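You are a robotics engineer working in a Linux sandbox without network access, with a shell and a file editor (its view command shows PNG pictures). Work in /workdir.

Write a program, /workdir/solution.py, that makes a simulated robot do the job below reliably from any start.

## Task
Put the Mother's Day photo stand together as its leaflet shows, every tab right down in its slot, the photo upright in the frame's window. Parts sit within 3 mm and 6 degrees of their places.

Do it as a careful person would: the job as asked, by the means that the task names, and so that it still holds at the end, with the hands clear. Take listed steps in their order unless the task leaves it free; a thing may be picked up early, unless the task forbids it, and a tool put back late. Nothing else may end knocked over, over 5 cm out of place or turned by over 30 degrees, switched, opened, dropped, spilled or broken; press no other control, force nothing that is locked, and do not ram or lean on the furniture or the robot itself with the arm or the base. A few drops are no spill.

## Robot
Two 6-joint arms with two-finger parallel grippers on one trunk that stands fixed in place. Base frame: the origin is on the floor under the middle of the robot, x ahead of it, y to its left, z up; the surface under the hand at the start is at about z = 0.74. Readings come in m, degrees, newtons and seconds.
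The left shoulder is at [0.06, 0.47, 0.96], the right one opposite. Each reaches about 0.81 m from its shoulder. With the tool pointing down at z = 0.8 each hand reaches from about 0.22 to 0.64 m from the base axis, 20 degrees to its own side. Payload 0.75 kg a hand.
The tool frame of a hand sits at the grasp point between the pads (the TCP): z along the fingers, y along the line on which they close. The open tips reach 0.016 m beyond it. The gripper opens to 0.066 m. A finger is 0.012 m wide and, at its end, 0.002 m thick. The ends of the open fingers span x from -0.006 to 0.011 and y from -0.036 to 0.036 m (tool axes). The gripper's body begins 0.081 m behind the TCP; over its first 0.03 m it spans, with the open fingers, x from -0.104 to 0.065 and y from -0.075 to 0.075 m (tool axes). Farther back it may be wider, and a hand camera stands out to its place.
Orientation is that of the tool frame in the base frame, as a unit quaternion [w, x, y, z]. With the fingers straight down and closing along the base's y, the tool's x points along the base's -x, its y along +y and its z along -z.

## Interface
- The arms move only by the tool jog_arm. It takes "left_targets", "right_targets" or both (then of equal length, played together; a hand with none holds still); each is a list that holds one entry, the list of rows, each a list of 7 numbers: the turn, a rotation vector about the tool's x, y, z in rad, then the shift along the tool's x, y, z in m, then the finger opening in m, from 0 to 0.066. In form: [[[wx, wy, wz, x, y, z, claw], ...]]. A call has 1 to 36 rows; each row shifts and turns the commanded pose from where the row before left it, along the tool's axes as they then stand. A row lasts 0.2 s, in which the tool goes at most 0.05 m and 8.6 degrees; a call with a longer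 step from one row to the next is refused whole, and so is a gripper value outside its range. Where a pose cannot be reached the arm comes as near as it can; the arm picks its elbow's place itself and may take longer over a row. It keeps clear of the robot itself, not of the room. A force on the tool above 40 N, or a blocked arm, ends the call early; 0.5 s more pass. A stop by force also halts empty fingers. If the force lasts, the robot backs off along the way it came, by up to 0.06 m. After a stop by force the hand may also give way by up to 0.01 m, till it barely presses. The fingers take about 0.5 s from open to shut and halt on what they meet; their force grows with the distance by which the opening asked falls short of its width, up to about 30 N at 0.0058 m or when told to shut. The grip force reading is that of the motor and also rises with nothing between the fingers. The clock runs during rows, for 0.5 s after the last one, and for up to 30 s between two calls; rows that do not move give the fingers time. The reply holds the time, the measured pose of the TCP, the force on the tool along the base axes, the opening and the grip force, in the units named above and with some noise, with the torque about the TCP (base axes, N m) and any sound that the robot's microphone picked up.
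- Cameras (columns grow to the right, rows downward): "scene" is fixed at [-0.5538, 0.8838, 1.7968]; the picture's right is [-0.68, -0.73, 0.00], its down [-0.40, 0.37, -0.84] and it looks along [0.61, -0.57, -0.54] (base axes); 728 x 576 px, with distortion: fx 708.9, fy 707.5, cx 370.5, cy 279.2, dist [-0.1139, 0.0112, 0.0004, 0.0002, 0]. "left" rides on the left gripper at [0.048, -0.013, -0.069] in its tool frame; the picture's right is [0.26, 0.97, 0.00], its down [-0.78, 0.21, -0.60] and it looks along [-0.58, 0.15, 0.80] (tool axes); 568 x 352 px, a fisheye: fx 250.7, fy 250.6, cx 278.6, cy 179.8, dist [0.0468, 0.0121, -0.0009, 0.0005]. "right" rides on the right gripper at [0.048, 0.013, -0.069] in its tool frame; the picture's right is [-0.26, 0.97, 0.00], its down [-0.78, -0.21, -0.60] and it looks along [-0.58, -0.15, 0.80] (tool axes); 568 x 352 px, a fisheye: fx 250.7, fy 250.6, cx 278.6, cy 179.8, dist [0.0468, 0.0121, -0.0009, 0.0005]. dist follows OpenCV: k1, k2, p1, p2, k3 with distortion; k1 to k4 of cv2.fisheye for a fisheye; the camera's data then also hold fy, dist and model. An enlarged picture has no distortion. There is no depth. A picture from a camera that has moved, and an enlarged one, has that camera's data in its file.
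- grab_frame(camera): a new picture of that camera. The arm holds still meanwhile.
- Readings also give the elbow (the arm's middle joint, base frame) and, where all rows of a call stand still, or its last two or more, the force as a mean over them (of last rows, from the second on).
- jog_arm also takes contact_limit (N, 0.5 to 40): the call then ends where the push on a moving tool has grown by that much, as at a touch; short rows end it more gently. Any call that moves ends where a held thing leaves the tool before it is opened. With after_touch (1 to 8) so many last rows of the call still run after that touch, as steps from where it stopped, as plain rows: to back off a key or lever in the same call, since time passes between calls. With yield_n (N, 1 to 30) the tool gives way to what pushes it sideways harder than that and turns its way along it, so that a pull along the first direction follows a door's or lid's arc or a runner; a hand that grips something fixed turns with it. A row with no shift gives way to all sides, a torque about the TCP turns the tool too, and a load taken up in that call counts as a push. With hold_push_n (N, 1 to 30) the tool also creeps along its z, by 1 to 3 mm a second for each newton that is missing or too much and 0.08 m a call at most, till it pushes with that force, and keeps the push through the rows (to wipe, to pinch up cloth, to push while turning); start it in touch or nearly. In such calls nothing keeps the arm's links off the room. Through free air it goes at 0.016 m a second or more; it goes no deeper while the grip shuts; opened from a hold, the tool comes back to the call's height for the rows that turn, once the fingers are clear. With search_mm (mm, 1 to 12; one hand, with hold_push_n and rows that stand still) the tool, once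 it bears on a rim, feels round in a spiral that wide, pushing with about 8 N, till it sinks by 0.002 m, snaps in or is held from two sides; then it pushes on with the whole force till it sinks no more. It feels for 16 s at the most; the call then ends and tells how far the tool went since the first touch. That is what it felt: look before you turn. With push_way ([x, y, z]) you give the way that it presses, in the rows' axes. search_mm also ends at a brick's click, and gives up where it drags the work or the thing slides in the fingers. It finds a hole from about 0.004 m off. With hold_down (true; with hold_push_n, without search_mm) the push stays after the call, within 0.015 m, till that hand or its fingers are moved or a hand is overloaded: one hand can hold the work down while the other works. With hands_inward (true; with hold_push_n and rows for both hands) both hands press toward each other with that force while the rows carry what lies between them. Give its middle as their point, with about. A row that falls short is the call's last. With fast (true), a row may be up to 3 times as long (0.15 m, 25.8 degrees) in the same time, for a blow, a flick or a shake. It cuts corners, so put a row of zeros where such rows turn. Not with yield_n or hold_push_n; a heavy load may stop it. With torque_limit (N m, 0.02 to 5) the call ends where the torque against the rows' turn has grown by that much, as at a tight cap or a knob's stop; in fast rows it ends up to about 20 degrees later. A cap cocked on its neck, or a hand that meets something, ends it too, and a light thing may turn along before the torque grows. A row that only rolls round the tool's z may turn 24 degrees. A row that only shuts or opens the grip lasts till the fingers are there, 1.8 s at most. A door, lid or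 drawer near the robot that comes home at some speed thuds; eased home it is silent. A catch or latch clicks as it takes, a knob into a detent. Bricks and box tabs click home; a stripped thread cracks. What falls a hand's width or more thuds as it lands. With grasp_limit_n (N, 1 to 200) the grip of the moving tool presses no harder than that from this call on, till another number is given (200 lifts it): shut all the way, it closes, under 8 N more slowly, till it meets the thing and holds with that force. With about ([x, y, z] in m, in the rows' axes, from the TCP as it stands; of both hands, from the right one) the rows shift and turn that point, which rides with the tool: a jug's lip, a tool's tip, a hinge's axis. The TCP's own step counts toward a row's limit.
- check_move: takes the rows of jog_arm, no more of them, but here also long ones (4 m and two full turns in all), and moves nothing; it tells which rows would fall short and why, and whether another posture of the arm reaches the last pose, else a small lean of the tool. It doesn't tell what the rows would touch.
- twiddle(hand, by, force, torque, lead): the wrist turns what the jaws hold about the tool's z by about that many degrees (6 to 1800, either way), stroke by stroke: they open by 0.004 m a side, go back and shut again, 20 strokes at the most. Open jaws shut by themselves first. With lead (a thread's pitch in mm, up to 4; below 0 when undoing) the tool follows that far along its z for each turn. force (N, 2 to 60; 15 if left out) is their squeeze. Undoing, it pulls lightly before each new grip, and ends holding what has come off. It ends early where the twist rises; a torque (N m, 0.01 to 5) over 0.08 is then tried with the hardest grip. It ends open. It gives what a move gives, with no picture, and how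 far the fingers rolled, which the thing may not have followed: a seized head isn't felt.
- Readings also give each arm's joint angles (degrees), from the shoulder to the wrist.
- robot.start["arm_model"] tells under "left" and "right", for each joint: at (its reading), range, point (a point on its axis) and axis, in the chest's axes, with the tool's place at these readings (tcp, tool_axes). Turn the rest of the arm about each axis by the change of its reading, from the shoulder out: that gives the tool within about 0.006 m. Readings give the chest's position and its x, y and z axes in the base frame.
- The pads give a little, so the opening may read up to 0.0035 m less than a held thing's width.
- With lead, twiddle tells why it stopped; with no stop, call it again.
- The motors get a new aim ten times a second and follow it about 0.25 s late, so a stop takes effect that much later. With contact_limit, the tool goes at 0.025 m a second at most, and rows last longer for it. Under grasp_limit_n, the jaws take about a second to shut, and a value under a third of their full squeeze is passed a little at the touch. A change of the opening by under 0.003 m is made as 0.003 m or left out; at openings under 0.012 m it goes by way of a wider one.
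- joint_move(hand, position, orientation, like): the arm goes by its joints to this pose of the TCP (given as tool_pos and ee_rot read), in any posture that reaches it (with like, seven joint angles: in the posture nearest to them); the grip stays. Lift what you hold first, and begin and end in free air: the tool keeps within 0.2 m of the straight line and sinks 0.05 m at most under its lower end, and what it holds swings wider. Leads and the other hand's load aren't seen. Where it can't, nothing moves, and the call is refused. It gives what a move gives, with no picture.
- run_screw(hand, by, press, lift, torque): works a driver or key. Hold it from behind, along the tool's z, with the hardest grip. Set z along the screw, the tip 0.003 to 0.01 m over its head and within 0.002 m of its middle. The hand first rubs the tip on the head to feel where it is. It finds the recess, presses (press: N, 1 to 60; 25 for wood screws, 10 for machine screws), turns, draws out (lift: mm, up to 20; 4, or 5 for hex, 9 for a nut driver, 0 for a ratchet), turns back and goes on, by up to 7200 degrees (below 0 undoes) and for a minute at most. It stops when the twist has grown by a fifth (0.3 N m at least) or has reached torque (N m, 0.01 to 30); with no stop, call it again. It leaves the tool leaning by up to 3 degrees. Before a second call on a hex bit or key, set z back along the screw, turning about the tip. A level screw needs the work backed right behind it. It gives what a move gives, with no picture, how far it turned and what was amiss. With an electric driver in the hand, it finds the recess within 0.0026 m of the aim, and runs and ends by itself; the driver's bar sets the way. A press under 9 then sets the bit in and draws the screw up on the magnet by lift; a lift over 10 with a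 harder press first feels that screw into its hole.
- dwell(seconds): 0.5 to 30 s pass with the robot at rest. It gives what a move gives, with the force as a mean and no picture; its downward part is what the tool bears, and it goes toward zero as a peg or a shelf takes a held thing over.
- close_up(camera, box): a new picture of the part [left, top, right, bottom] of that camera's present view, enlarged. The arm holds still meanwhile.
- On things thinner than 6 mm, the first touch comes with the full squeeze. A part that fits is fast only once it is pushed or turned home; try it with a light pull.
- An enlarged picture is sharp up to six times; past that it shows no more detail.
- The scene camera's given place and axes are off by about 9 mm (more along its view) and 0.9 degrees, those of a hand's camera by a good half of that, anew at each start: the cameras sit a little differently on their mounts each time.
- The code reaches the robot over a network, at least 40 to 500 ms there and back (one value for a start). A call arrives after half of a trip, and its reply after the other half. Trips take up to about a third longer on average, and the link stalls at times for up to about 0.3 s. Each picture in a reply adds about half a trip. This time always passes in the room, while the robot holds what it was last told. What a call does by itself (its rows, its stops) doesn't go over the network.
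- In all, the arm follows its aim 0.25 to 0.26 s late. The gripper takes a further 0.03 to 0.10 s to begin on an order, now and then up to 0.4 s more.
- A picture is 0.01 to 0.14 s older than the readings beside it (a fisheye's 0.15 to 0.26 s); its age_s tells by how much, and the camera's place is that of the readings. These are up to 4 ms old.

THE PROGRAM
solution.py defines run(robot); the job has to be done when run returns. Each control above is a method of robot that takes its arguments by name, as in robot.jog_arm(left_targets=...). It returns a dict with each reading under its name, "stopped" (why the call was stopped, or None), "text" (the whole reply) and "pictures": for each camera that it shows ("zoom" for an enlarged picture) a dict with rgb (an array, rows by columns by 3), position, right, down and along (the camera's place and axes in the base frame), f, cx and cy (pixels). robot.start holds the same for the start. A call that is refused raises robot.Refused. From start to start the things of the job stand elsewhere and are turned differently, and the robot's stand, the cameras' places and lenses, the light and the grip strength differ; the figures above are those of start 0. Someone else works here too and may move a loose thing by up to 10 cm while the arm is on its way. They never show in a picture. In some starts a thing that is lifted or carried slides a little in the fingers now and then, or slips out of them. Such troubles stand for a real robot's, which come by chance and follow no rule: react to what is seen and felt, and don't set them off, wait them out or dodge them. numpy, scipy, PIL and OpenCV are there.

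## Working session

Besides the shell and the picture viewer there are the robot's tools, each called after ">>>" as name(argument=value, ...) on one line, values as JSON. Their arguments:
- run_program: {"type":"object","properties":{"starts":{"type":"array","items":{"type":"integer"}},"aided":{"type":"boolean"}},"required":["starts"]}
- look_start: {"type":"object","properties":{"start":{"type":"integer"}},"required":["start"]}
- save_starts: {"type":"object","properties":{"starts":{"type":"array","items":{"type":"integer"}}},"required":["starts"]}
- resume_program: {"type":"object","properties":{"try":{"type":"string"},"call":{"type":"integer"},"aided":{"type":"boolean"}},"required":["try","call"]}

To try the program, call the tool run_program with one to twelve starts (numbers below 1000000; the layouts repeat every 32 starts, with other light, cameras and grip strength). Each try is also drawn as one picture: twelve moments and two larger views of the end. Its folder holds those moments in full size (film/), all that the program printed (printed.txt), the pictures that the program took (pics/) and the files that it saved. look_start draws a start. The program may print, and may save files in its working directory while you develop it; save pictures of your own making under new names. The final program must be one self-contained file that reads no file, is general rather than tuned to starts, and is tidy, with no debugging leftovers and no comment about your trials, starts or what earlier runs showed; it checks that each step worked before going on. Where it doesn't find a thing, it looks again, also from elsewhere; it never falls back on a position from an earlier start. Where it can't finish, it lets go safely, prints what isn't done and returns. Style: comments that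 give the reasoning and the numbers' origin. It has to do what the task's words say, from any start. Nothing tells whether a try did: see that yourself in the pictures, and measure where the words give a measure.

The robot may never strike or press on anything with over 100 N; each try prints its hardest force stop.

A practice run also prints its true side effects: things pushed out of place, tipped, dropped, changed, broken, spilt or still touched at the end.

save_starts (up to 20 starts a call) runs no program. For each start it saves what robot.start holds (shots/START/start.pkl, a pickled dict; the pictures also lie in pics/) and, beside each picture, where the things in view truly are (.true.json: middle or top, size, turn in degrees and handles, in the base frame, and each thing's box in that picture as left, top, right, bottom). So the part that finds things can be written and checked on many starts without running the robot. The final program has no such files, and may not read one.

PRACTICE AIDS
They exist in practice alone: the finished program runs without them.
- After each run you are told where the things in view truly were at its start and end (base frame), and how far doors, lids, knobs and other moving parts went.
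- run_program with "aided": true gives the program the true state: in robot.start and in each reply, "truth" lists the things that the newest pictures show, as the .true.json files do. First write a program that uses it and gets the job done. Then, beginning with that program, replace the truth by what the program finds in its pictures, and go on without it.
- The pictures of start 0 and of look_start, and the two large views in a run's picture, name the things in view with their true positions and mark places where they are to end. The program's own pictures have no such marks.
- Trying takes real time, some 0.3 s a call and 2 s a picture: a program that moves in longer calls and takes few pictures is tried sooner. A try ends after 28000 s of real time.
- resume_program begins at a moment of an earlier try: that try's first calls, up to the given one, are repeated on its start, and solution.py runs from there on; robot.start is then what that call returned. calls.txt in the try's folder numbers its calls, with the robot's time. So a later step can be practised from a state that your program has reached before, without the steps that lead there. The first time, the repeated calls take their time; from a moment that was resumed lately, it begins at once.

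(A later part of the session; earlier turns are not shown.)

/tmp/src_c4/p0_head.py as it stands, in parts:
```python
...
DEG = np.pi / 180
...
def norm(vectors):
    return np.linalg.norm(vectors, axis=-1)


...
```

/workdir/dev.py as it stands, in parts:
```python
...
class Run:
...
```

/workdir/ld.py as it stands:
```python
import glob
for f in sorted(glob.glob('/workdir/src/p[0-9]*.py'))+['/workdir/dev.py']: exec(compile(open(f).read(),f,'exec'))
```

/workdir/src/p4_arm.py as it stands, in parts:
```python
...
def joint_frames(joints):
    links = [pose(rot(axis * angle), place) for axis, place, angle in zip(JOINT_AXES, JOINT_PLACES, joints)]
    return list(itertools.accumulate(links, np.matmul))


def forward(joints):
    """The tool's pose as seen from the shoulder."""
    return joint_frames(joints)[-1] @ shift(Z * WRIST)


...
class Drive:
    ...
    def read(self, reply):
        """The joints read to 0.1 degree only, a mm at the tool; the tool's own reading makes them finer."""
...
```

```bash
cd /workdir && cat > a.py <<'E'
exec(open('ld.py').read())
import re
for n in (2,3,7,16):
    r=Run(f'20.{n}')
    for i,(nm,k,o) in enumerate(r.log):
        if nm!='jog_arm': continue
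        l=[l for l in o['text'].split('\n') if not l.startswith(('left_','right_','chest','t:','stop')) and 'joints allow' not in l]
        if l: print(n,i+1,l,[k for k in o if not k.startswith(('left_','right_','chest'))])
for n,c in (('20.2',439),('20.7',479),('20.16',147)):
    r=Run(n); j=[i for i,m in enumerate(r.moves) if m['call']==c][0]; m=r.moves[j]; print(n,[(x['call'],((x['q']-x['path'][-1])/DEG).round(1)) for x in r.moves[j-2:j+2]])
    for q in m['path'][::len(m['path'])//8]: print('   ',(q/DEG).round(),forward(q)[:3,3]+[.06,-.47,.96],norm(joint_frames(q)[3][:2,3]).round(2))
    print([ (len(x[1][m['side']+'_targets'][0]),x[2]['t']) for x in r.log[c-4:c] if m['side']+'_targets' in x[1]])
E
python3 a.py
```

```text
2 435 ["right hand out of reach, approached as far as the arm can: row 36 (row 36: the arm would meet the robot's body; short by 0.003 m and 2.0 degrees)"] ['stopped', 'text', 't', 'right hand out of reach, approached as far as the arm can', "right joints allow a turn about the tool's z of", 'truth', 'pictures', 'wall']
3 681 ["right hand out of reach, approached as far as the arm can: row 6 (row 6: the arm would meet the robot's body; short by 0.007 m and 4.0 degrees)"] ['stopped', 'text', 't', 'right hand out of reach, approached as far as the arm can', "right joints allow a turn about the tool's z of", 'truth', 'pictures', 'wall']
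3 683 ["right hand out of reach, approached as far as the arm can: row 1 (row 1: the arm would meet the robot's body; short by 0.016 m and 7.0 degrees)"] ['stopped', 'text', 't', 'right hand out of reach, approached as far as the arm can', "right joints allow a turn about the tool's z of", 'truth', 'pictures', 'wall']
3 687 ['right hand out of reach, approached as far as the arm can: row 5 (row 5: joint 6 at its end (1 is at the shoulder); short by 0.034 m and 6.0 degrees)'] ['stopped', 'text', 't', 'right hand out of reach, approached as far as the arm can', "right joints allow a turn about the tool's z of", 'truth', 'pictures', 'wall']
3 691 ['right hand out of reach, approached as far as the arm can: row 1 (row 1: joint 6 at its end (1 is at the shoulder); short by 0.016 m and 8.0 degrees)'] ['stopped', 'text', 't', 'right hand out of reach, approached as far as the arm can', "right joints allow a turn about the tool's z of", 'truth', 'pictures', 'wall']
3 695 ['right hand out of reach, approached as far as the arm can: row 10 (row 10: joint 6 at its end (1 is at the shoulder); short by 0.02 m and 7.0 degrees)'] ['stopped', 'text', 't', 'right hand out of reach, approached as far as the arm can', "right joints allow a turn about the tool's z of", 'truth', 'pictures', 'wall']
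3 701 ['right hand out of reach, approached as far as the arm can: row 29 (row 29: joint 6 at its end (1 is at the shoulder); short by 0.008 m and 5.0 degrees)'] ['stopped', 'text', 't', 'right hand out of reach, approached as far as the arm can', "right joints allow a turn about the tool's z of", 'truth', 'pictures', 'wall']
3 703 ['right hand out of reach, approached as far as the arm can: row 1 (row 1: joint 6 at its end (1 is at the shoulder); short by 0.007 m and 4.0 degrees)'] ['stopped', 'text', 't', 'right hand out of reach, approached as far as the arm can', "right joints allow a turn about the tool's z of", 'truth', 'pictures', 'wall']
3 705 ['right hand out of reach, approached as far as the arm can: row 2 (row 2: joint 6 at its end (1 is at the shoulder); short by 0.02 m and 5.0 degrees)'] ['stopped', 'text', 't', 'right hand out of reach, approached as far as the arm can', "right joints allow a turn about the tool's z of", 'truth', 'pictures', 'wall']
3 708 ['right hand out of reach, approached as far as the arm can: row 6 (row 6: joint 6 at its end (1 is at the shoulder); short by 0.01 m and 4.0 degrees)'] ['stopped', 'text', 't', 'right hand out of reach, approached as far as the arm can', "right joints allow a turn about the tool's z of", 'truth', 'pictures', 'wall']
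3 712 ['right hand out of reach, approached as far as the arm can: row 1 (row 1: joint 6 at its end (1 is at the shoulder); short by 0.014 m and 2.0 degrees)'] ['stopped', 'text', 't', 'right hand out of reach, approached as far as the arm can', "right joints allow a turn about the tool's z of", 'truth', 'pictures', 'wall']
3 735 ['right hand out of reach, approached as far as the arm can: row 15 (row 15: joint 4 at its end (1 is at the shoulder); short by 0.013 m and 8.0 degrees)'] ['stopped', 'text', 't', 'right hand out of reach, approached as far as the arm can', "right joints allow a turn about the tool's z of", 'truth', 'pictures', 'wall']
3 738 ['right hand out of reach, approached as far as the arm can: row 1 (row 1: joint 4 at its end (1 is at the shoulder); short by 0.033 m and 7.0 degrees)'] ['stopped', 'text', 't', 'right hand out of reach, approached as far as the arm can', "right joints allow a turn about the tool's z of", 'truth', 'pictures', 'wall']
3 739 ["right hand out of reach, approached as far as the arm can: row 6 (row 6: the arm would meet the robot's body; short by 0.003 m and 1.0 degrees)"] ['stopped', 'text', 't', 'right hand out of reach, approached as far as the arm can', "right joints allow a turn about the tool's z of", 'truth', 'pictures', 'wall']
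3 741 ['right hand out of reach, approached as far as the arm can: row 6 (row 6: joint 4 at its end (1 is at the shoulder); short by 0.009 m and 4.0 degrees)'] ['stopped', 'text', 't', 'right hand out of reach, approached as far as the arm can', "right joints allow a turn about the tool's z of", 'truth', 'pictures', 'wall']
3 742 ["right hand out of reach, approached as far as the arm can: row 14 (row 14: the arm would meet the robot's body; short by 0.02 m and 2.0 degrees)"] ['stopped', 'text', 't', 'right hand out of reach, approached as far as the arm can', "right joints allow a turn about the tool's z of", 'truth', 'pictures', 'wall']
3 745 ['right hand out of reach, approached as far as the arm can: row 5 (row 5: joint 4 at its end (1 is at the shoulder); short by 0.022 m and 4.0 degrees)'] ['stopped', 'text', 't', 'right hand out of reach, approached as far as the arm can', "right joints allow a turn about the tool's z of", 'truth', 'pictures', 'wall']
3 748 ['right hand out of reach, approached as far as the arm can: row 6 (row 6: joint 6 at its end (1 is at the shoulder); short by 0.019 m and 8.0 degrees)'] ['stopped', 'text', 't', 'right hand out of reach, approached as far as the arm can', "right joints allow a turn about the tool's z of", 'truth', 'pictures', 'wall']
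3 749 ["right hand out of reach, approached as far as the arm can: row 14 (row 14: the arm would meet the robot's body; short by 0.005 m and 1.0 degrees)"] ['stopped', 'text', 't', 'right hand out of reach, approached as far as the arm can', "right joints allow a turn about the tool's z of", 'truth', 'pictures', 'wall']
3 750 ["right hand out of reach, approached as far as the arm can: row 1 (row 1: the arm would meet the robot's body; short by 0.008 m and 1.0 degrees)"] ['stopped', 'text', 't', 'right hand out of reach, approached as far as the arm can', "right joints allow a turn about the tool's z of", 'truth', 'pictures', 'wall']
3 752 ['right hand out of reach, approached as far as the arm can: row 7 (row 7: joint 4 at its end (1 is at the shoulder); short by 0.003 m and 2.0 degrees)'] ['stopped', 'text', 't', 'right hand out of reach, approached as far as the arm can', "right joints allow a turn about the tool's z of", 'truth', 'pictures', 'wall']
7 478 ["right hand out of reach, approached as far as the arm can: row 25 (row 25: the arm would meet the robot's body; short by 0.006 m and 0.0 degrees)"] ['stopped', 'text', 't', 'right hand out of reach, approached as far as the arm can', "right joints allow a turn about the tool's z of", 'truth', 'pictures', 'wall']
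16 186 ["right hand out of reach, approached as far as the arm can: row 23 (row 23: the arm would meet the robot's body; short by 0.004 m and 1.0 degrees)"] ['stopped', 'text', 't', 'right hand out of reach, approached as far as the arm can', "right joints allow a turn about the tool's z of", 'truth', 'pictures', 'wall']
16 189 ["right hand out of reach, approached as far as the arm can: row 3 (row 3: the arm would meet the robot's body; short by 0.007 m and 3.0 degrees)"] ['stopped', 'text', 't', 'right hand out of reach, approached as far as the arm can', "right joints allow a turn about the tool's z of", 'truth', 'pictures', 'wall']
16 242 ["right hand out of reach, approached as far as the arm can: row 21 (row 21: the arm would meet the robot's body; short by 0.005 m and 0.0 degrees)"] ['stopped', 'text', 't', 'right hand out of reach, approached as far as the arm can', "right joints allow a turn about the tool's z of", 'stops so far', 'truth', 'pictures', 'wall']
16 244 ["right hand out of reach, approached as far as the arm can: row 1 (row 1: the arm would meet the robot's body; short by 0.034 m and 2.0 degrees)"] ['stopped', 'text', 't', 'right hand out of reach, approached as far as the arm can', "right joints allow a turn about the tool's z of", 'stops so far', 'truth', 'pictures', 'wall']
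16 245 ["right hand out of reach, approached as far as the arm can: row 1 (row 1: the arm would meet the robot's body; short by 0.012 m and 7.0 degrees)"] ['stopped', 'text', 't', 'right hand out of reach, approached as far as the arm can', "right joints allow a turn about the tool's z of", 'stops so far', 'truth', 'pictures', 'wall']
16 246 ["right hand out of reach, approached as far as the arm can: row 1 (row 1: the arm would meet the robot's body; short by 0.005 m and 2.0 degrees)"] ['stopped', 'text', 't', 'right hand out of reach, approached as far as the arm can', "right joints allow a turn about the tool's z of", 'stops so far', 'truth', 'pictures', 'wall']
16 248 ["right hand out of reach, approached as far as the arm can: row 1 (row 1: the arm would meet the robot's body; short by 0.044 m and 3.0 degrees)"] ['stopped', 'text', 't', 'right hand out of reach, approached as far as the arm can', "right joints allow a turn about the tool's z of", 'stops so far', 'truth', 'pictures', 'wall']
16 249 ["right hand out of reach, approached as far as the arm can: row 1 (row 1: the arm would meet the robot's body; short by 0.005 m and 0.0 degrees)"] ['stopped', 'text', 't', 'right hand out of reach, approached as far as the arm can', "right joints allow a turn about the tool's z of", 'stops so far', 'truth', 'pictures', 'wall']
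16 252 ["right hand out of reach, approached as far as the arm can: row 1 (row 1: the arm would meet the robot's body; short by 0.038 m and 4.0 degrees)"] ['stopped', 'text', 't', 'right hand out of reach, approached as far as the arm can', "right joints allow a turn about the tool's z of", 'stops so far', 'truth', 'pictures', 'wall']
16 256 ["right hand out of reach, approached as far as the arm can: row 2 (row 2: the arm would meet the robot's body; short by 0.017 m and 4.0 degrees)"] ['stopped', 'text', 't', 'right hand out of reach, approached as far as the arm can', "right joints allow a turn about the tool's z of", 'stops so far', 'truth', 'pictures', 'wall']
16 261 ["right hand out of reach, approached as far as the arm can: row 1 (row 1: the arm would meet the robot's body; short by 0.011 m and 5.0 degrees)"] ['stopped', 'text', 't', 'right hand out of reach, approached as far as the arm can', "right joints allow a turn about the tool's z of", 'stops so far', 'truth', 'pictures', 'wall']
16 262 ["right hand out of reach, approached as far as the arm can: row 1 (row 1: the arm would meet the robot's body; short by 0.007 m and 7.0 degrees)"] ['stopped', 'text', 't', 'right hand out of reach, approached as far as the arm can', "right joints allow a turn about the tool's z of", 'stops so far', 'truth', 'pictures', 'wall']
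16 264 ["right hand out of reach, approached as far as the arm can: row 1 (row 1: the arm would meet the robot's body; short by 0.017 m and 8.0 degrees)"] ['stopped', 'text', 't', 'right hand out of reach, approached as far as the arm can', "right joints allow a turn about the tool's z of", 'stops so far', 'truth', 'pictures', 'wall']
20.2 [(432, array([-0.1, -0.5,  1. , -0.2, -0.7, -0.3])), (436, array([-2.5,  1.1, -1.6,  0.6,  2. ,  2.2])), (439, array([-4.6, -0.8, -4.3,  3.7,  1.8, -3.2])), (441, array([-4.2, -0.3, -3.7,  3.1,  3. , -1.9]))]
    [ -29.  -29.  144.   36.   59. -150.] [ 0.3  -0.49  0.96] 0.18
    [ -24.  -27.  141.   32.   59. -149.] [ 0.31 -0.48  0.96] 0.19
    [ -12.  -20.  133.   23.   59. -147.] [ 0.33 -0.46  0.96] 0.23
    [   6.  -10.  121.   10.   59. -144.] [ 0.37 -0.41  0.96] 0.29
    [  26.    1.  108.   -5.   60. -140.] [ 0.41 -0.32  0.96] 0.35
    [  45.   12.   95.  -19.   60. -136.] [ 0.42 -0.19  0.97] 0.41
    [  61.   21.   85.  -31.   61. -133.] [ 0.38 -0.07  0.97] 0.45
    [  71.   27.   78.  -38.   61. -131.] [0.33 0.   0.97] 0.48
[(19, 1668.7), (36, 1677.8), (21, 1682.9)]
20.7 [(472, array([ 0.1, -0.4,  0.4,  0.1, -0.2,  0.2])), (475, array([ 0.1,  0.2, -0.4, -0.2,  0. ,  0.1])), (479, array([ 1.2, -6. , -0.5, -0.6,  1.9,  1.2])), (482, array([ 2. ,  1.3, -2. , -3.1,  2.2, -0.6]))]
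    [ -9.  53.  33.  18. 114. 150.] [ 0.57 -0.5   0.93] 0.57
    [ -9.  28.  37.  18. 114. 150.] [ 0.53 -0.49  1.13] 0.46
    [-10.  17.  40.  18. 113. 149.] [ 0.49 -0.49  1.2 ] 0.4
    [-15.   7.  61.  22. 103. 141.] [ 0.47 -0.5   1.18] 0.38
    [-24. -10.  97.  28.  86. 129.] [ 0.4  -0.52  1.1 ] 0.31
    [-33. -28. 136.  34.  68. 115.] [ 0.3 -0.5  1. ] 0.2
    [-38. -40. 161.  38.  56. 106.] [ 0.23 -0.48  0.91] 0.11
    [-39. -37. 162.  39.  54. 105.] [ 0.23 -0.48  0.89] 0.11
[(36, 1860.5), (36, 1866.2), (9, 1868.7)]
20.16 [(140, array([ 0.1, -0. , -0.2, -0.1,  0.1,  0.1])), (145, array([ 0.1, -0. ,  0. ,  0. ,  0.2,  0.4])), (147, array([ 0.3,  1.6, -3. , -0.1,  1.4, -0.3])), (150, array([ 0.2,  0.9, -1.2, -0. ,  0.4,  0. ]))]
    [  0. -25. 115.  -0.  70.   0.] [ 0.36 -0.47  1.07] 0.23
    [ -1. -21. 111.  -1.  71.   1.] [ 0.37 -0.48  1.07] 0.25
    [ -4. -13. 102.  -3.  73.   4.] [ 0.41 -0.5   1.08] 0.29
    [-8. -1. 90. -6. 76.  8.] [ 0.46 -0.55  1.08] 0.35
    [-13.  12.  76.  -9.  80.  13.] [ 0.5  -0.6   1.06] 0.42
    [-18.  25.  61. -13.  83.  17.] [ 0.54 -0.67  1.03] 0.48
    [-22.  37.  49. -15.  86.  21.] [ 0.55 -0.73  1.  ] 0.53
    [-25.  45.  40. -17.  89.  24.] [ 0.56 -0.77  0.97] 0.55
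    [-26.  48.  36. -18.  90.  25.] [ 0.55 -0.78  0.95] 0.56
[(36, 511.9), (7, 514.1)]
```

```bash
cd /workdir && wc -l src/*.py
```

```text
    18 src/e1.py
    24 src/e2.py
    18 src/e3.py
    32 src/e4.py
    22 src/e5.py
    65 src/exp2.py
    20 src/exp_lib.py
    24 src/kin0.py
    85 src/p0_head.py
   171 src/p1_shapes.py
   217 src/p2_kit.py
   436 src/p3_vision.py
   315 src/p4_arm.py
   136 src/p5_plan.py
   220 src/p6_bench.py
   280 src/p7_job.py
    23 src/x1.py
    21 src/x2.py
     8 src/x3.py
    68 src/z_dev.py
  2203 total
```

```bash
cd /workdir && cat src/p1*.py src/p2*.py
```

```text
# ---------------------------------------------------------------- shapes

# What the surfaces look like under white light (red, green, blue), read off close-ups.
COLOURS = {
    'unknown': (128, 128, 128), 'mat': (153, 165, 169), 'table': (200, 164, 111), 'wood': (159, 131, 91),
    'mint': (190, 220, 194), 'flutes': (66, 57, 40), 'card': (98, 77, 51), 'teal': (23, 43, 45),
    'red': (135, 52, 50), 'pink': (149, 89, 103), 'navy': (34, 31, 40), 'gold': (116, 87, 34),
    'straw': (169, 149, 105), 'soil': (91, 73, 60), 'box': (116, 113, 106), 'paper': (200, 195, 181),
    'green': (52, 78, 42)}
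PAINT = {name: index for index, name in enumerate(COLOURS)}


class Solid:
    """The convex hull of some points, given in mm. Without a colour it is a hole."""

    def __init__(self, points, colour=None):
        self.points = np.asarray(points, float) * MM
        self.paint = PAINT[colour] if colour else -1
        hull = ConvexHull(self.points)
        self.triangles, self.normals = self.points[hull.simplices], hull.equations[:, :3]
        self.planes = hull.equations[np.unique(hull.equations.round(5), axis=0, return_index=True)[1]]
        self.edges = []
        for face, neighbours in enumerate(hull.neighbors):
            for corner, other in enumerate(neighbours):
                normals = hull.equations[[face, other], :3]
                if other > face and normals[0] @ normals[1] < 0.9999:
                    self.edges.append(np.r_[self.points[np.delete(hull.simplices[face], corner)], normals])


def block(xs, ys, zs, colour=None):
    return Solid(list(itertools.product(xs, ys, zs)), colour)


def span(middle, size):
    return middle - size / 2, middle + size / 2


def plate(thickness, outline, colour=None):
    """A convex outline of (y, z) points, drawn out along x."""
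    return Solid([(x, y, z) for x in span(0, thickness) for y, z in outline], colour)


def mirrored(half):
    return [(side * y, z) for y, z in half for side in (1, -1)]


def circle(radius, sides):
    """A polygon that runs as far outside the circle as inside it."""
    angles = (np.arange(sides) + 0.5) * 2 * np.pi / sides
    return np.c_[np.cos(angles), np.sin(angles)] * radius * 3 / (1 + 2 * np.cos(np.pi / sides))


def lathe(profile, colour=None, sides=16, x=0, y=0):
    """A convex profile of (radius, z) points, turned about z."""
    return Solid([(x + u, y + v, z) for radius, z in profile for u, v in circle(radius, sides)], colour)


class Shape:
    """A union of solids less some holes. `marks` are points along all edges, `pitch` mm apart, and `margin`
    is how many mm other things should keep off the shape."""

    def __init__(self, *parts, pitch=1.5, margin=0):
        self.pitch, self.margin = pitch * MM, margin * MM
        self.solids = [part for part in parts if part.paint >= 0]
        parts = self.solids + [part for part in parts if part.paint < 0]
        self.planes = np.vstack([part.planes for part in parts])
        self.first = np.cumsum([0] + [len(part.planes) for part in parts])
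        self.paints = np.array([solid.paint for solid in self.solids])
        self.corners = np.vstack([solid.points for solid in self.solids])
        self.low, self.high = self.corners.min(0), self.corners.max(0)
        marks = []
        for start, end, *normals in (edge for part in parts for edge in part.edges):
            count = int(np.ceil(norm(end - start) / self.pitch))
            marks += [(start + (end - start) * (i + 0.5) / count, unit(end - start), *normals)
                      for i in range(count)]
        self.marks = np.array(marks)

    def cast(self, origin, rays):
        """Distance, paint and surface normal where each ray first meets the shape."""
        slope = rays @ self.planes[:, :3].T + 1e-12
        meet = -(self.planes[:, :3] @ origin + self.planes[:, 3]) / slope
        enter = np.maximum.reduceat(np.where(slope < 0, meet, -9), self.first[:-1], axis=1)
        leave = np.minimum.reduceat(np.where(slope > 0, meet, 9), self.first[:-1], axis=1)
        count = len(self.solids)
        depth = enter[:, :count]
        for hole in range(count, enter.shape[1]):
            inside = (enter[:, [hole]] - 1e-6 < depth) & (depth < leave[:, [hole]])
            depth = np.where(inside, leave[:, [hole]], depth)
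        depth = np.where((depth > 0) & (depth < leave[:, :count] - 1e-6), depth, 9)
        nearest = depth.min(1)
        face = np.abs(meet - nearest[:, None]).argmin(1)
        facing = -np.sign(slope[np.arange(len(rays)), face])
        return nearest, self.paints[depth.argmin(1)], self.planes[face, :3] * facing[:, None]

    def distance(self, points):
        """A lower bound of each point's distance from the solids."""
        count = len(self.solids)
        planes = self.planes[:self.first[count]]
        return np.maximum.reduceat(points @ planes[:, :3].T + planes[:, 3], self.first[:count], axis=1).min(1)

    def skin(self):
        """Points spread evenly over the surface, two pitches apart, with their normals and paints."""
        points, normals, paints = [], [], []
        for solid in self.solids:
            first, sides = solid.triangles[:, 0], solid.triangles[:, 1:] - solid.triangles[:, :1]
            area = np.cumsum(norm(np.cross(sides[:, 0], sides[:, 1]))) / 2 / (2 * self.pitch) ** 2
            face = np.searchsorted(area, np.arange(0.5, area[-1]))
            share = np.outer(np.arange(len(face)) + 0.5, (0.7549, 0.5698)) % 1  # fills a square evenly
            share = np.where(share.sum(1, keepdims=True) > 1, 1 - share, share)
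            points.append(first[face] + (share[..., None] * sides[face]).sum(1))
            normals.append(solid.normals[face])
            paints += [solid.paint] * len(face)
        points, normals = np.vstack(points), np.vstack(normals)
        outer = self.distance(points + normals * 1e-5) > 0
        return points[outer], normals[outer], np.array(paints)[outer]

    def dots(self):
        """The points by which the shape's distance from others is judged."""
        points = np.r_[self.corners, self.marks[:, 0], self.skin[0]]
        return points[np.unique(points // (2 * self.pitch), axis=0, return_index=True)[1]]


class Body:
    """A shape at a pose in the board's frame."""

    def __init__(self, name, shape, at):
        self.name, self.shape = name, shape
        self.put(at)

    def put(self, at):
        self.pose, corners = at, apply(at, self.shape.corners)
        self.low, self.high = corners.min(0) - self.shape.margin, corners.max(0) + self.shape.margin


def clearance(movers, obstacles, most=0.015):
    """The least gap between two sets of bodies beyond their margins, or `most` if it is wider than that."""
    lows, highs = (np.array([getattr(body, end) for body in obstacles]) for end in ('low', 'high'))
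    for mover in movers:
        for index in np.flatnonzero(np.maximum(lows - mover.high, mover.low - highs).max(1) < most):
            shape = obstacles[index].shape
            margin = mover.shape.margin + shape.margin
            dots = apply(inv(obstacles[index].pose) @ mover.pose, mover.shape.dots)
            outside = np.maximum(shape.low - dots, dots - shape.high).clip(0)
            outside = np.sqrt(outside ** 2 @ np.ones(3))
            near = outside <= max(most + margin, 0)
            if near.any():
                gaps = np.maximum(shape.distance(dots[near]), np.where(outside > 0, outside, -9)[near])
                most = min(most, gaps.min() - margin)
    return most


def cast(bodies, origin, rays):
    """Distance (9 for none), paint, normal and body index of what each ray meets."""
    depth, paint = np.full(len(rays), 9.0), np.zeros(len(rays), int)
    normal, owner = np.zeros((len(rays), 3)), np.full(len(rays), -1)
    for index, body in enumerate(bodies):
        start, local = apply(inv(body.pose), origin), rays @ body.pose[:3, :3] + 1e-12
        low, high = (body.shape.low - start) / local, (body.shape.high - start) / local
        enter = np.maximum(np.minimum(low, high).max(1), 0)
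        near = np.flatnonzero((enter < np.maximum(low, high).min(1)) & (enter < depth))
        if len(near):
            far, paints, normals = body.shape.cast(start, local[near])
            front = far < depth[near]
            hit = near[front]
            depth[hit], paint[hit], owner[hit] = far[front], paints[front], index
            normal[hit] = normals[front] @ body.pose[:3, :3].T
    return depth, paint, normal, owner



# ---------------------------------------------------------------- the kit
# All sizes are the kit's own, in mm, measured in close-ups. The board's frame has its origin on the floor
# under the middle of the slotted base, x toward the leaflet and z up.

TABLE_TOP, MAT_TOP, RACK_TOP = 740, 749, 763
TAB, POCKET = 13, 6.5  # the depth of the slots, and of the pocket for the planter

# Middle and size, along x and y.
SLOTS = {
    'strut': (34, 55, 22.45, 7.2), 'frame': (8, 55, 10.95, 60.45), 'dress': (22, -60, 7.15, 26.45),
    'left': (-35, 93, 6.45, 16.45), 'middle': (-35, 56, 6.45, 16.45), 'right': (-35, 19, 6.45, 16.45),
    'planter': (-31, -87, 24.45, 54.45)}
RACKS = [(-5, -265, 30, 200), (70, -335, 60, 34), (85, -235, 34, 80), (85, 265, 34, 150), (0, 265, 30, 110),
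         (-85, 265, 30, 120)]


def slab(x, y, depth, width, zs, colour=None):
    return block(span(x, depth), span(y, width), zs, colour)


def spot(x, y, z):
    return shift(np.array([x, y, z]) * MM)


BOARD = [Body(name, shape, np.eye(4)) for name, shape in [
    ('mat', Shape(slab(-40, 0, 340, 760, (MAT_TOP - 0.02, MAT_TOP), 'mat'),
                  slab(-40, 0, 340, 760, (TABLE_TOP, MAT_TOP - 0.02), 'card'), pitch=5)),
    ('rack', Shape(slab(-90, -265, 26, 160, (MAT_TOP, 767), 'wood'), pitch=2.5)),
    *[('rack', Shape(slab(*plan, (MAT_TOP, RACK_TOP), 'wood'), pitch=2.5)) for plan in RACKS]]]
MAT = BOARD[0]
ROOM = [Body('table', Shape(block((-250, 590), (-640, 610), (710, TABLE_TOP), 'table'), pitch=500), np.eye(4)),
        Body('wall', Shape(block((-900, 590), (-740, -640), (0, 2000), 'unknown'), pitch=500, margin=10),
             np.eye(4))]

# An A3 sheet that leans on its stand; the origin is the middle of its lower edge.
LEAFLET = Shape(Solid([(x, y, z) for y in (-210, 210) for x, z in ((0, 0), (135, 265), (137, 265), (2, 0))], 'paper'),
                Solid([(x, y, z) for y in (-205, 205) for x, z in ((3, 0), (137, 260), (193, 0))], 'unknown'),
                pitch=8, margin=6)


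def tab(thickness, width, height, colour):
    """A tab with its end at z = 0. Its corners are cut off by 1.5 mm, but nothing leads it in across its thickness."""
    return plate(thickness, mirrored([(width / 2 - 1.5, 0), (width / 2, 1.5), (width / 2, height)]), colour)


def cutout(thickness, colour, *outlines, shoulder=TAB):
    """Flat convex pieces, with z counted from the shoulder above the tab."""
    return [plate(thickness, [(y, z + shoulder) for y, z in outline], colour) for outline in outlines]


def both_sides(outline):
    return [[(side * y, z) for y, z in outline] for side in (1, -1)]


class Grip:
    """The tool's pose in a part's frame, the part's width there, the opening to ask for, and how much worse than
    the best grip it is."""

    def __init__(self, tool, width, shut, cost):
        self.tool, self.width, self.shut, self.cost = tool, width, shut, cost


def grips(point, line, width, past, cost=0.0, shut=0.0):
    """The grips that close on a point along a line, the tips `past` mm beyond it, from all sides round that line."""
    found = []
    for angle, side in itertools.product(np.arange(-180, 180, 7.5), (1, -1)):
        along = rot(line * angle * DEG) @ unit(line * line[2] - Z)
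        turn = np.c_[np.cross(side * line, along), side * line, along]
        tool = pose(turn, (np.array(point) + along * past) * MM) @ shift(-FINGERTIP)
        found.append(Grip(tool, width * MM, shut * MM, cost + (angle / 100) ** 2))
    return found


class Kind:
    """A kind of part. Its frame has z up, as it stands at last, and the origin at the end that goes in first.

    carry: how far in the hand has to lead it, if less than all the way; turns: how many turns about z leave it
    the same; aside: how far before its place it is brought down; firm: whether flat faces square it in the pads;
    rests: how it lies on a table, as a turn in degrees and the origin's height."""

    def __init__(self, solids, holds=(), carry=TAB, turns=1, aside=0, firm=True, rests=()):
        self.shape, self.carry, self.aside, self.firm = Shape(*solids), carry * MM, aside * MM, firm
        self.rise = self.carry + 0.025  # how far it goes straight up or down at its places
        self.turns = np.array([pose(rot(Z * 2 * np.pi * i / turns)) for i in range(turns)])
        self.rests = [pose(rot(turn * DEG), Z * height * MM) for turn, height in rests]
        self.middle = (self.shape.low + self.shape.high) / 2
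        self.grips = sum(holds, [])[::min(turns, 2)]  # half a turn of the part does for half a turn of the hand


def rose(stem, colour, rest):
    """The paper gives by 1 mm for each N and is spoilt at about 5 N, which a limit on the grip's force would pass
    at the touch. So the fingers are asked for an opening that makes 2 N."""
    return Kind([lathe([(1.1, 0), (2, 2), (2, stem)], 'green', 10), lathe([(2, stem), (9.5, stem + 4.5)], 'green'),
                 lathe([(8.7, stem + 4.5), (10, stem + 18)], colour)],
                [grips((0, 0, stem + 11), Y, 19, 4, shut=14), grips((0, 0, stem - 9), Y, 4, 3, cost=4, shut=1.8)],
                carry=14, turns=24, firm=False, rests=[rest])


FINGERTIP = np.array([2.5, 0, 16]) * MM  # the middle of the fingers' ends, in the tool's frame

BASE = Kind(
    [slab(0, 0, 110, 250, (19.98, 20), 'mint'), slab(0, 0, 110, 250, (0, 19.98), 'flutes'),
     *[slab(*plan, (20 - (POCKET if name == 'planter' else TAB), 20)) for name, plan in SLOTS.items()]])
BASE_RIM = Kind(  # the strip in front of the planter's pocket
    [slab(-49.1, -87, 11.8, 54, (20 - POCKET, 20), 'mint')], [grips((-49.1, -87, 18), X, 11.8, 1)], carry=0)
STRUT = Kind(
    [Solid([(x, y, z) for y in span(0, 6.7) for x, z in outline], 'card') for outline in (
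        mirrored([(9.5, 0), (11, 1.5), (11, TAB)]), [(-20, TAB), (18, TAB), (18, 19), (-12, 98), (-20, 98)])],
    [grips((-5, 0, 48), Y, 6.7, 5), grips((-12, 0, 75), Y, 6.7, 5, 0.4), grips((-15, 0, 89), Y, 6.7, 4, 0.7)])
FRAME = Kind(
    [tab(10.5, 60, TAB, 'teal'), slab(0, 0, 10.5, 113, (TAB, TAB + 150), 'teal'),
     slab(-2.75, 0, 9, 68.5, (TAB + 23, TAB + 127)), slab(0, 0, 3.5, 80.7, (TAB + 14, TAB + 150))],
    [grips((0, y, TAB + 138), X, 10.5, 6, abs(y) / 30) for y in (0, -25, 25)], aside=10)
PHOTO = Kind(
    [tab(2.4, 80, 122, 'paper'), slab(-1.2, 0, 0.04, 73.2, (5, 117), 'unknown')],
    [grips((0, y, 108), X, 2.4, 6, abs(y) / 30) for y in (0, -25, 25)], carry=92)
CREST = Kind(
    [tab(3.05, 80, 11, 'card'), slab(0, 0, 10.5, 90, (11, 18), 'teal'),
     *cutout(6, 'red', *both_sides([(0, 7), (4.5, 7), *(circle(12, 24) + (11, 30))]), shoulder=11)],
    [grips((0, 0, 35), X, 6, 6), *[grips((0, y, 42), X, 6, 5, 0.6) for y in (15, -15)]], carry=11)
DRESS = Kind(
    [tab(6.7, 26, TAB, 'navy'), lathe([(3, TAB + 158), (3, TAB + 166), (1.8, TAB + 168)], 'wood', 12),
     *cutout(6.7, 'navy', *map(mirrored, (
         [(23, 0), (23, 5), (6.5, 12)], [(6.5, 12), (6.5, 44)],
         [(33.4, 44), (33.3, 57), (31.3, 72), (27, 85), (20.5, 97.5), (12.7, 109)],
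         [(12.7, 109), (13.2, 116)], [(13.2, 116), (16.7, 129), (17.7, 136)],
         [(17.7, 136), (22.2, 143), (15, 147.5), (7.3, 150)], [(7.3, 150), (7.3, 158)]))),
     *[slab(-4.8, 0, 3, width, span(TAB + z, 3.6), 'unknown') for width, z in ((60, 49), (24, 109))]],  # pearls
    [grips((0, 0, TAB + 75), X, 6.7, 6), grips((0, 0, TAB + 130), X, 6.7, 6, 0.6)])
HAT = Kind(
    [lathe([(21.5, 0), (21.5, 1.1), (11, 2.2)], 'straw', 32), lathe([(11, 2.2), (11, 6.2)], 'pink'),
     lathe([(10.6, 6.2), (10.2, 13), (7.8, 15.8)], 'straw')],
    [grips((0, 0, 11), Y, 21, 3.5, shut=16)], carry=10, turns=24, firm=False, rests=[(0 * Y, 0)])  # about 13 N
LETTER_M = Kind(
    [tab(6, 16, TAB, 'gold'),
     *cutout(6, 'gold', mirrored([(16, 0), (16, 4)]), *both_sides([(9, 4), (16, 4), (16, 32), (9, 32)]),
             *both_sides([(0, 8.5), (9, 21), (9, 32), (8, 32), (0, 19.5)]))],
    [grips((0, 0, TAB + 20), Y, 32, 5), grips((0, 0, TAB + 27), Y, 32, 4, 0.3), grips((0, 0, TAB + 16), X, 6, 4, 0.2)])
LETTER_O = Kind(
    [tab(6, 16, TAB, 'gold'), *cutout(6, 'gold', mirrored([(16, 0), (16, 4)]), circle(15.25, 32) + (0, 17)),
     *cutout(7, None, circle(1, 24) * (7.5, 8.5) + (0, 17))],
    [grips((0, 0, TAB + 17), Y, 30.5, 5), grips((0, 0, TAB + 29), X, 6, 5, 0.2)])
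PLANTER = Kind(
    [slab(0, 0, 22.9, 52.9, (0, 1.5), 'box'), slab(0, 0, 24, 54, (1.5, 18), 'box'),
     slab(0, 0, 24, 54, (18, 23), 'pink'), slab(0, 0, 24, 54, (23, 27.98), 'box'),
     slab(0, 0, 24, 54, (27.98, 28), 'soil'), *[lathe([(2.3, 6), (2.3, 28)], None, 12, 0, y) for y in (-17, 0, 17)]],
    [grips((0, 0, 21), X, 24, 5, shut=19), grips((0, 0, 20), Y, 54, 5, 0.3, shut=49.5)],  # about 20 N
    carry=POCKET, turns=2, rests=[(0 * Y, 0), (90 * Y, 12)])
SHORT_ROSE = rose(34, 'pink', (86 * Y, 6.5))
TALL_ROSE = rose(56, 'red', (83 * Y, 1.5))


class Socket:
    """A place for a part: its pose in the host's frame when it is about to go in, and how far down it then goes."""

    def __init__(self, host, at, depth=0):
        self.host, self.at, self.depth = host, at, depth * MM

    def pose(self, sunk=0.0):
        return self.host.pose @ shift(-Z * min(sunk, self.depth)) @ self.at

    @property
    def seat(self):
        return self.pose(self.depth)


class Part(Body):
    """A part of the kit. `home` is the socket that it belongs in, `visited` are all that it may be in, and `socket`
    is the one that it has been seen in. Unless it is `known`, its pose means nothing."""

    def __init__(self, name, kind, home, start=None):
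        super().__init__(name, kind.shape, start.seat if start else np.eye(4))
        self.kind, self.home, self.socket, self.known = kind, home, start, bool(start)
        self.visited, self.doubted = [socket for socket in (home, start) if socket], False

    @property
    def middle(self):
        return apply(self.pose, self.kind.middle)

    def settle(self):
        """Notes which socket the part is in, by the task's own measure less a little for that of the cameras."""
        offs = [(socket, inv(socket.seat) @ self.pose) for socket in self.visited if socket.depth]
        self.socket = next((socket for socket, off in offs
                            if norm(off[:3, 3]) < 2.5 * MM and off[2, 2] > np.cos(5.5 * DEG)), None)


def slot(base, name, yaw=0):
    return Socket(base, spot(*SLOTS[name][:2], 20) @ pose(rot(Z * yaw * DEG)), POCKET if name == 'planter' else TAB)


def rack(x, y, depth=TAB):
    return Socket(MAT, spot(x, y, RACK_TOP), depth)


def kit():
    """The parts in the leaflet's order. Those that come in a rack stand there as they will in the stand."""
    base = Part('base', BASE, None, Socket(MAT, spot(0, 0, MAT_TOP)))
    frame = Part('frame', FRAME, slot(base, 'frame'), rack(85, 265))
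    dress = Part('dress form', DRESS, slot(base, 'dress'), rack(85, -235))
    planter = Part('planter', PLANTER, slot(base, 'planter'))
    return [base,
            Part('strut', STRUT, slot(base, 'strut'), rack(70, -335)),
            frame,
            Part('photo', PHOTO, Socket(frame, spot(0, 0, TAB + 150), 136), rack(0, 265, 14)),
            Part('heart crest', CREST, Socket(frame, spot(0, 0, TAB + 150), 11), rack(-85, 265, 11)),
            dress,
            Part('hat', HAT, Socket(dress, spot(0, 0, TAB + 168), 10)),
            # The O goes first: there is no room for fingers round it between the two Ms.
            Part('letter O', LETTER_O, slot(base, 'middle'), rack(-5, -330)),
            Part('left letter M', LETTER_M, slot(base, 'left'), rack(-5, -265)),
            Part('right letter M', LETTER_M, slot(base, 'right'), rack(-5, -200)),
            planter,
            Part('first short rose', SHORT_ROSE, Socket(planter, spot(0, 17, 28), 22)),
            Part('second short rose', SHORT_ROSE, Socket(planter, spot(0, -17, 28), 22)),
            Part('tall rose', TALL_ROSE, Socket(planter, spot(0, 0, 28), 22))]
```

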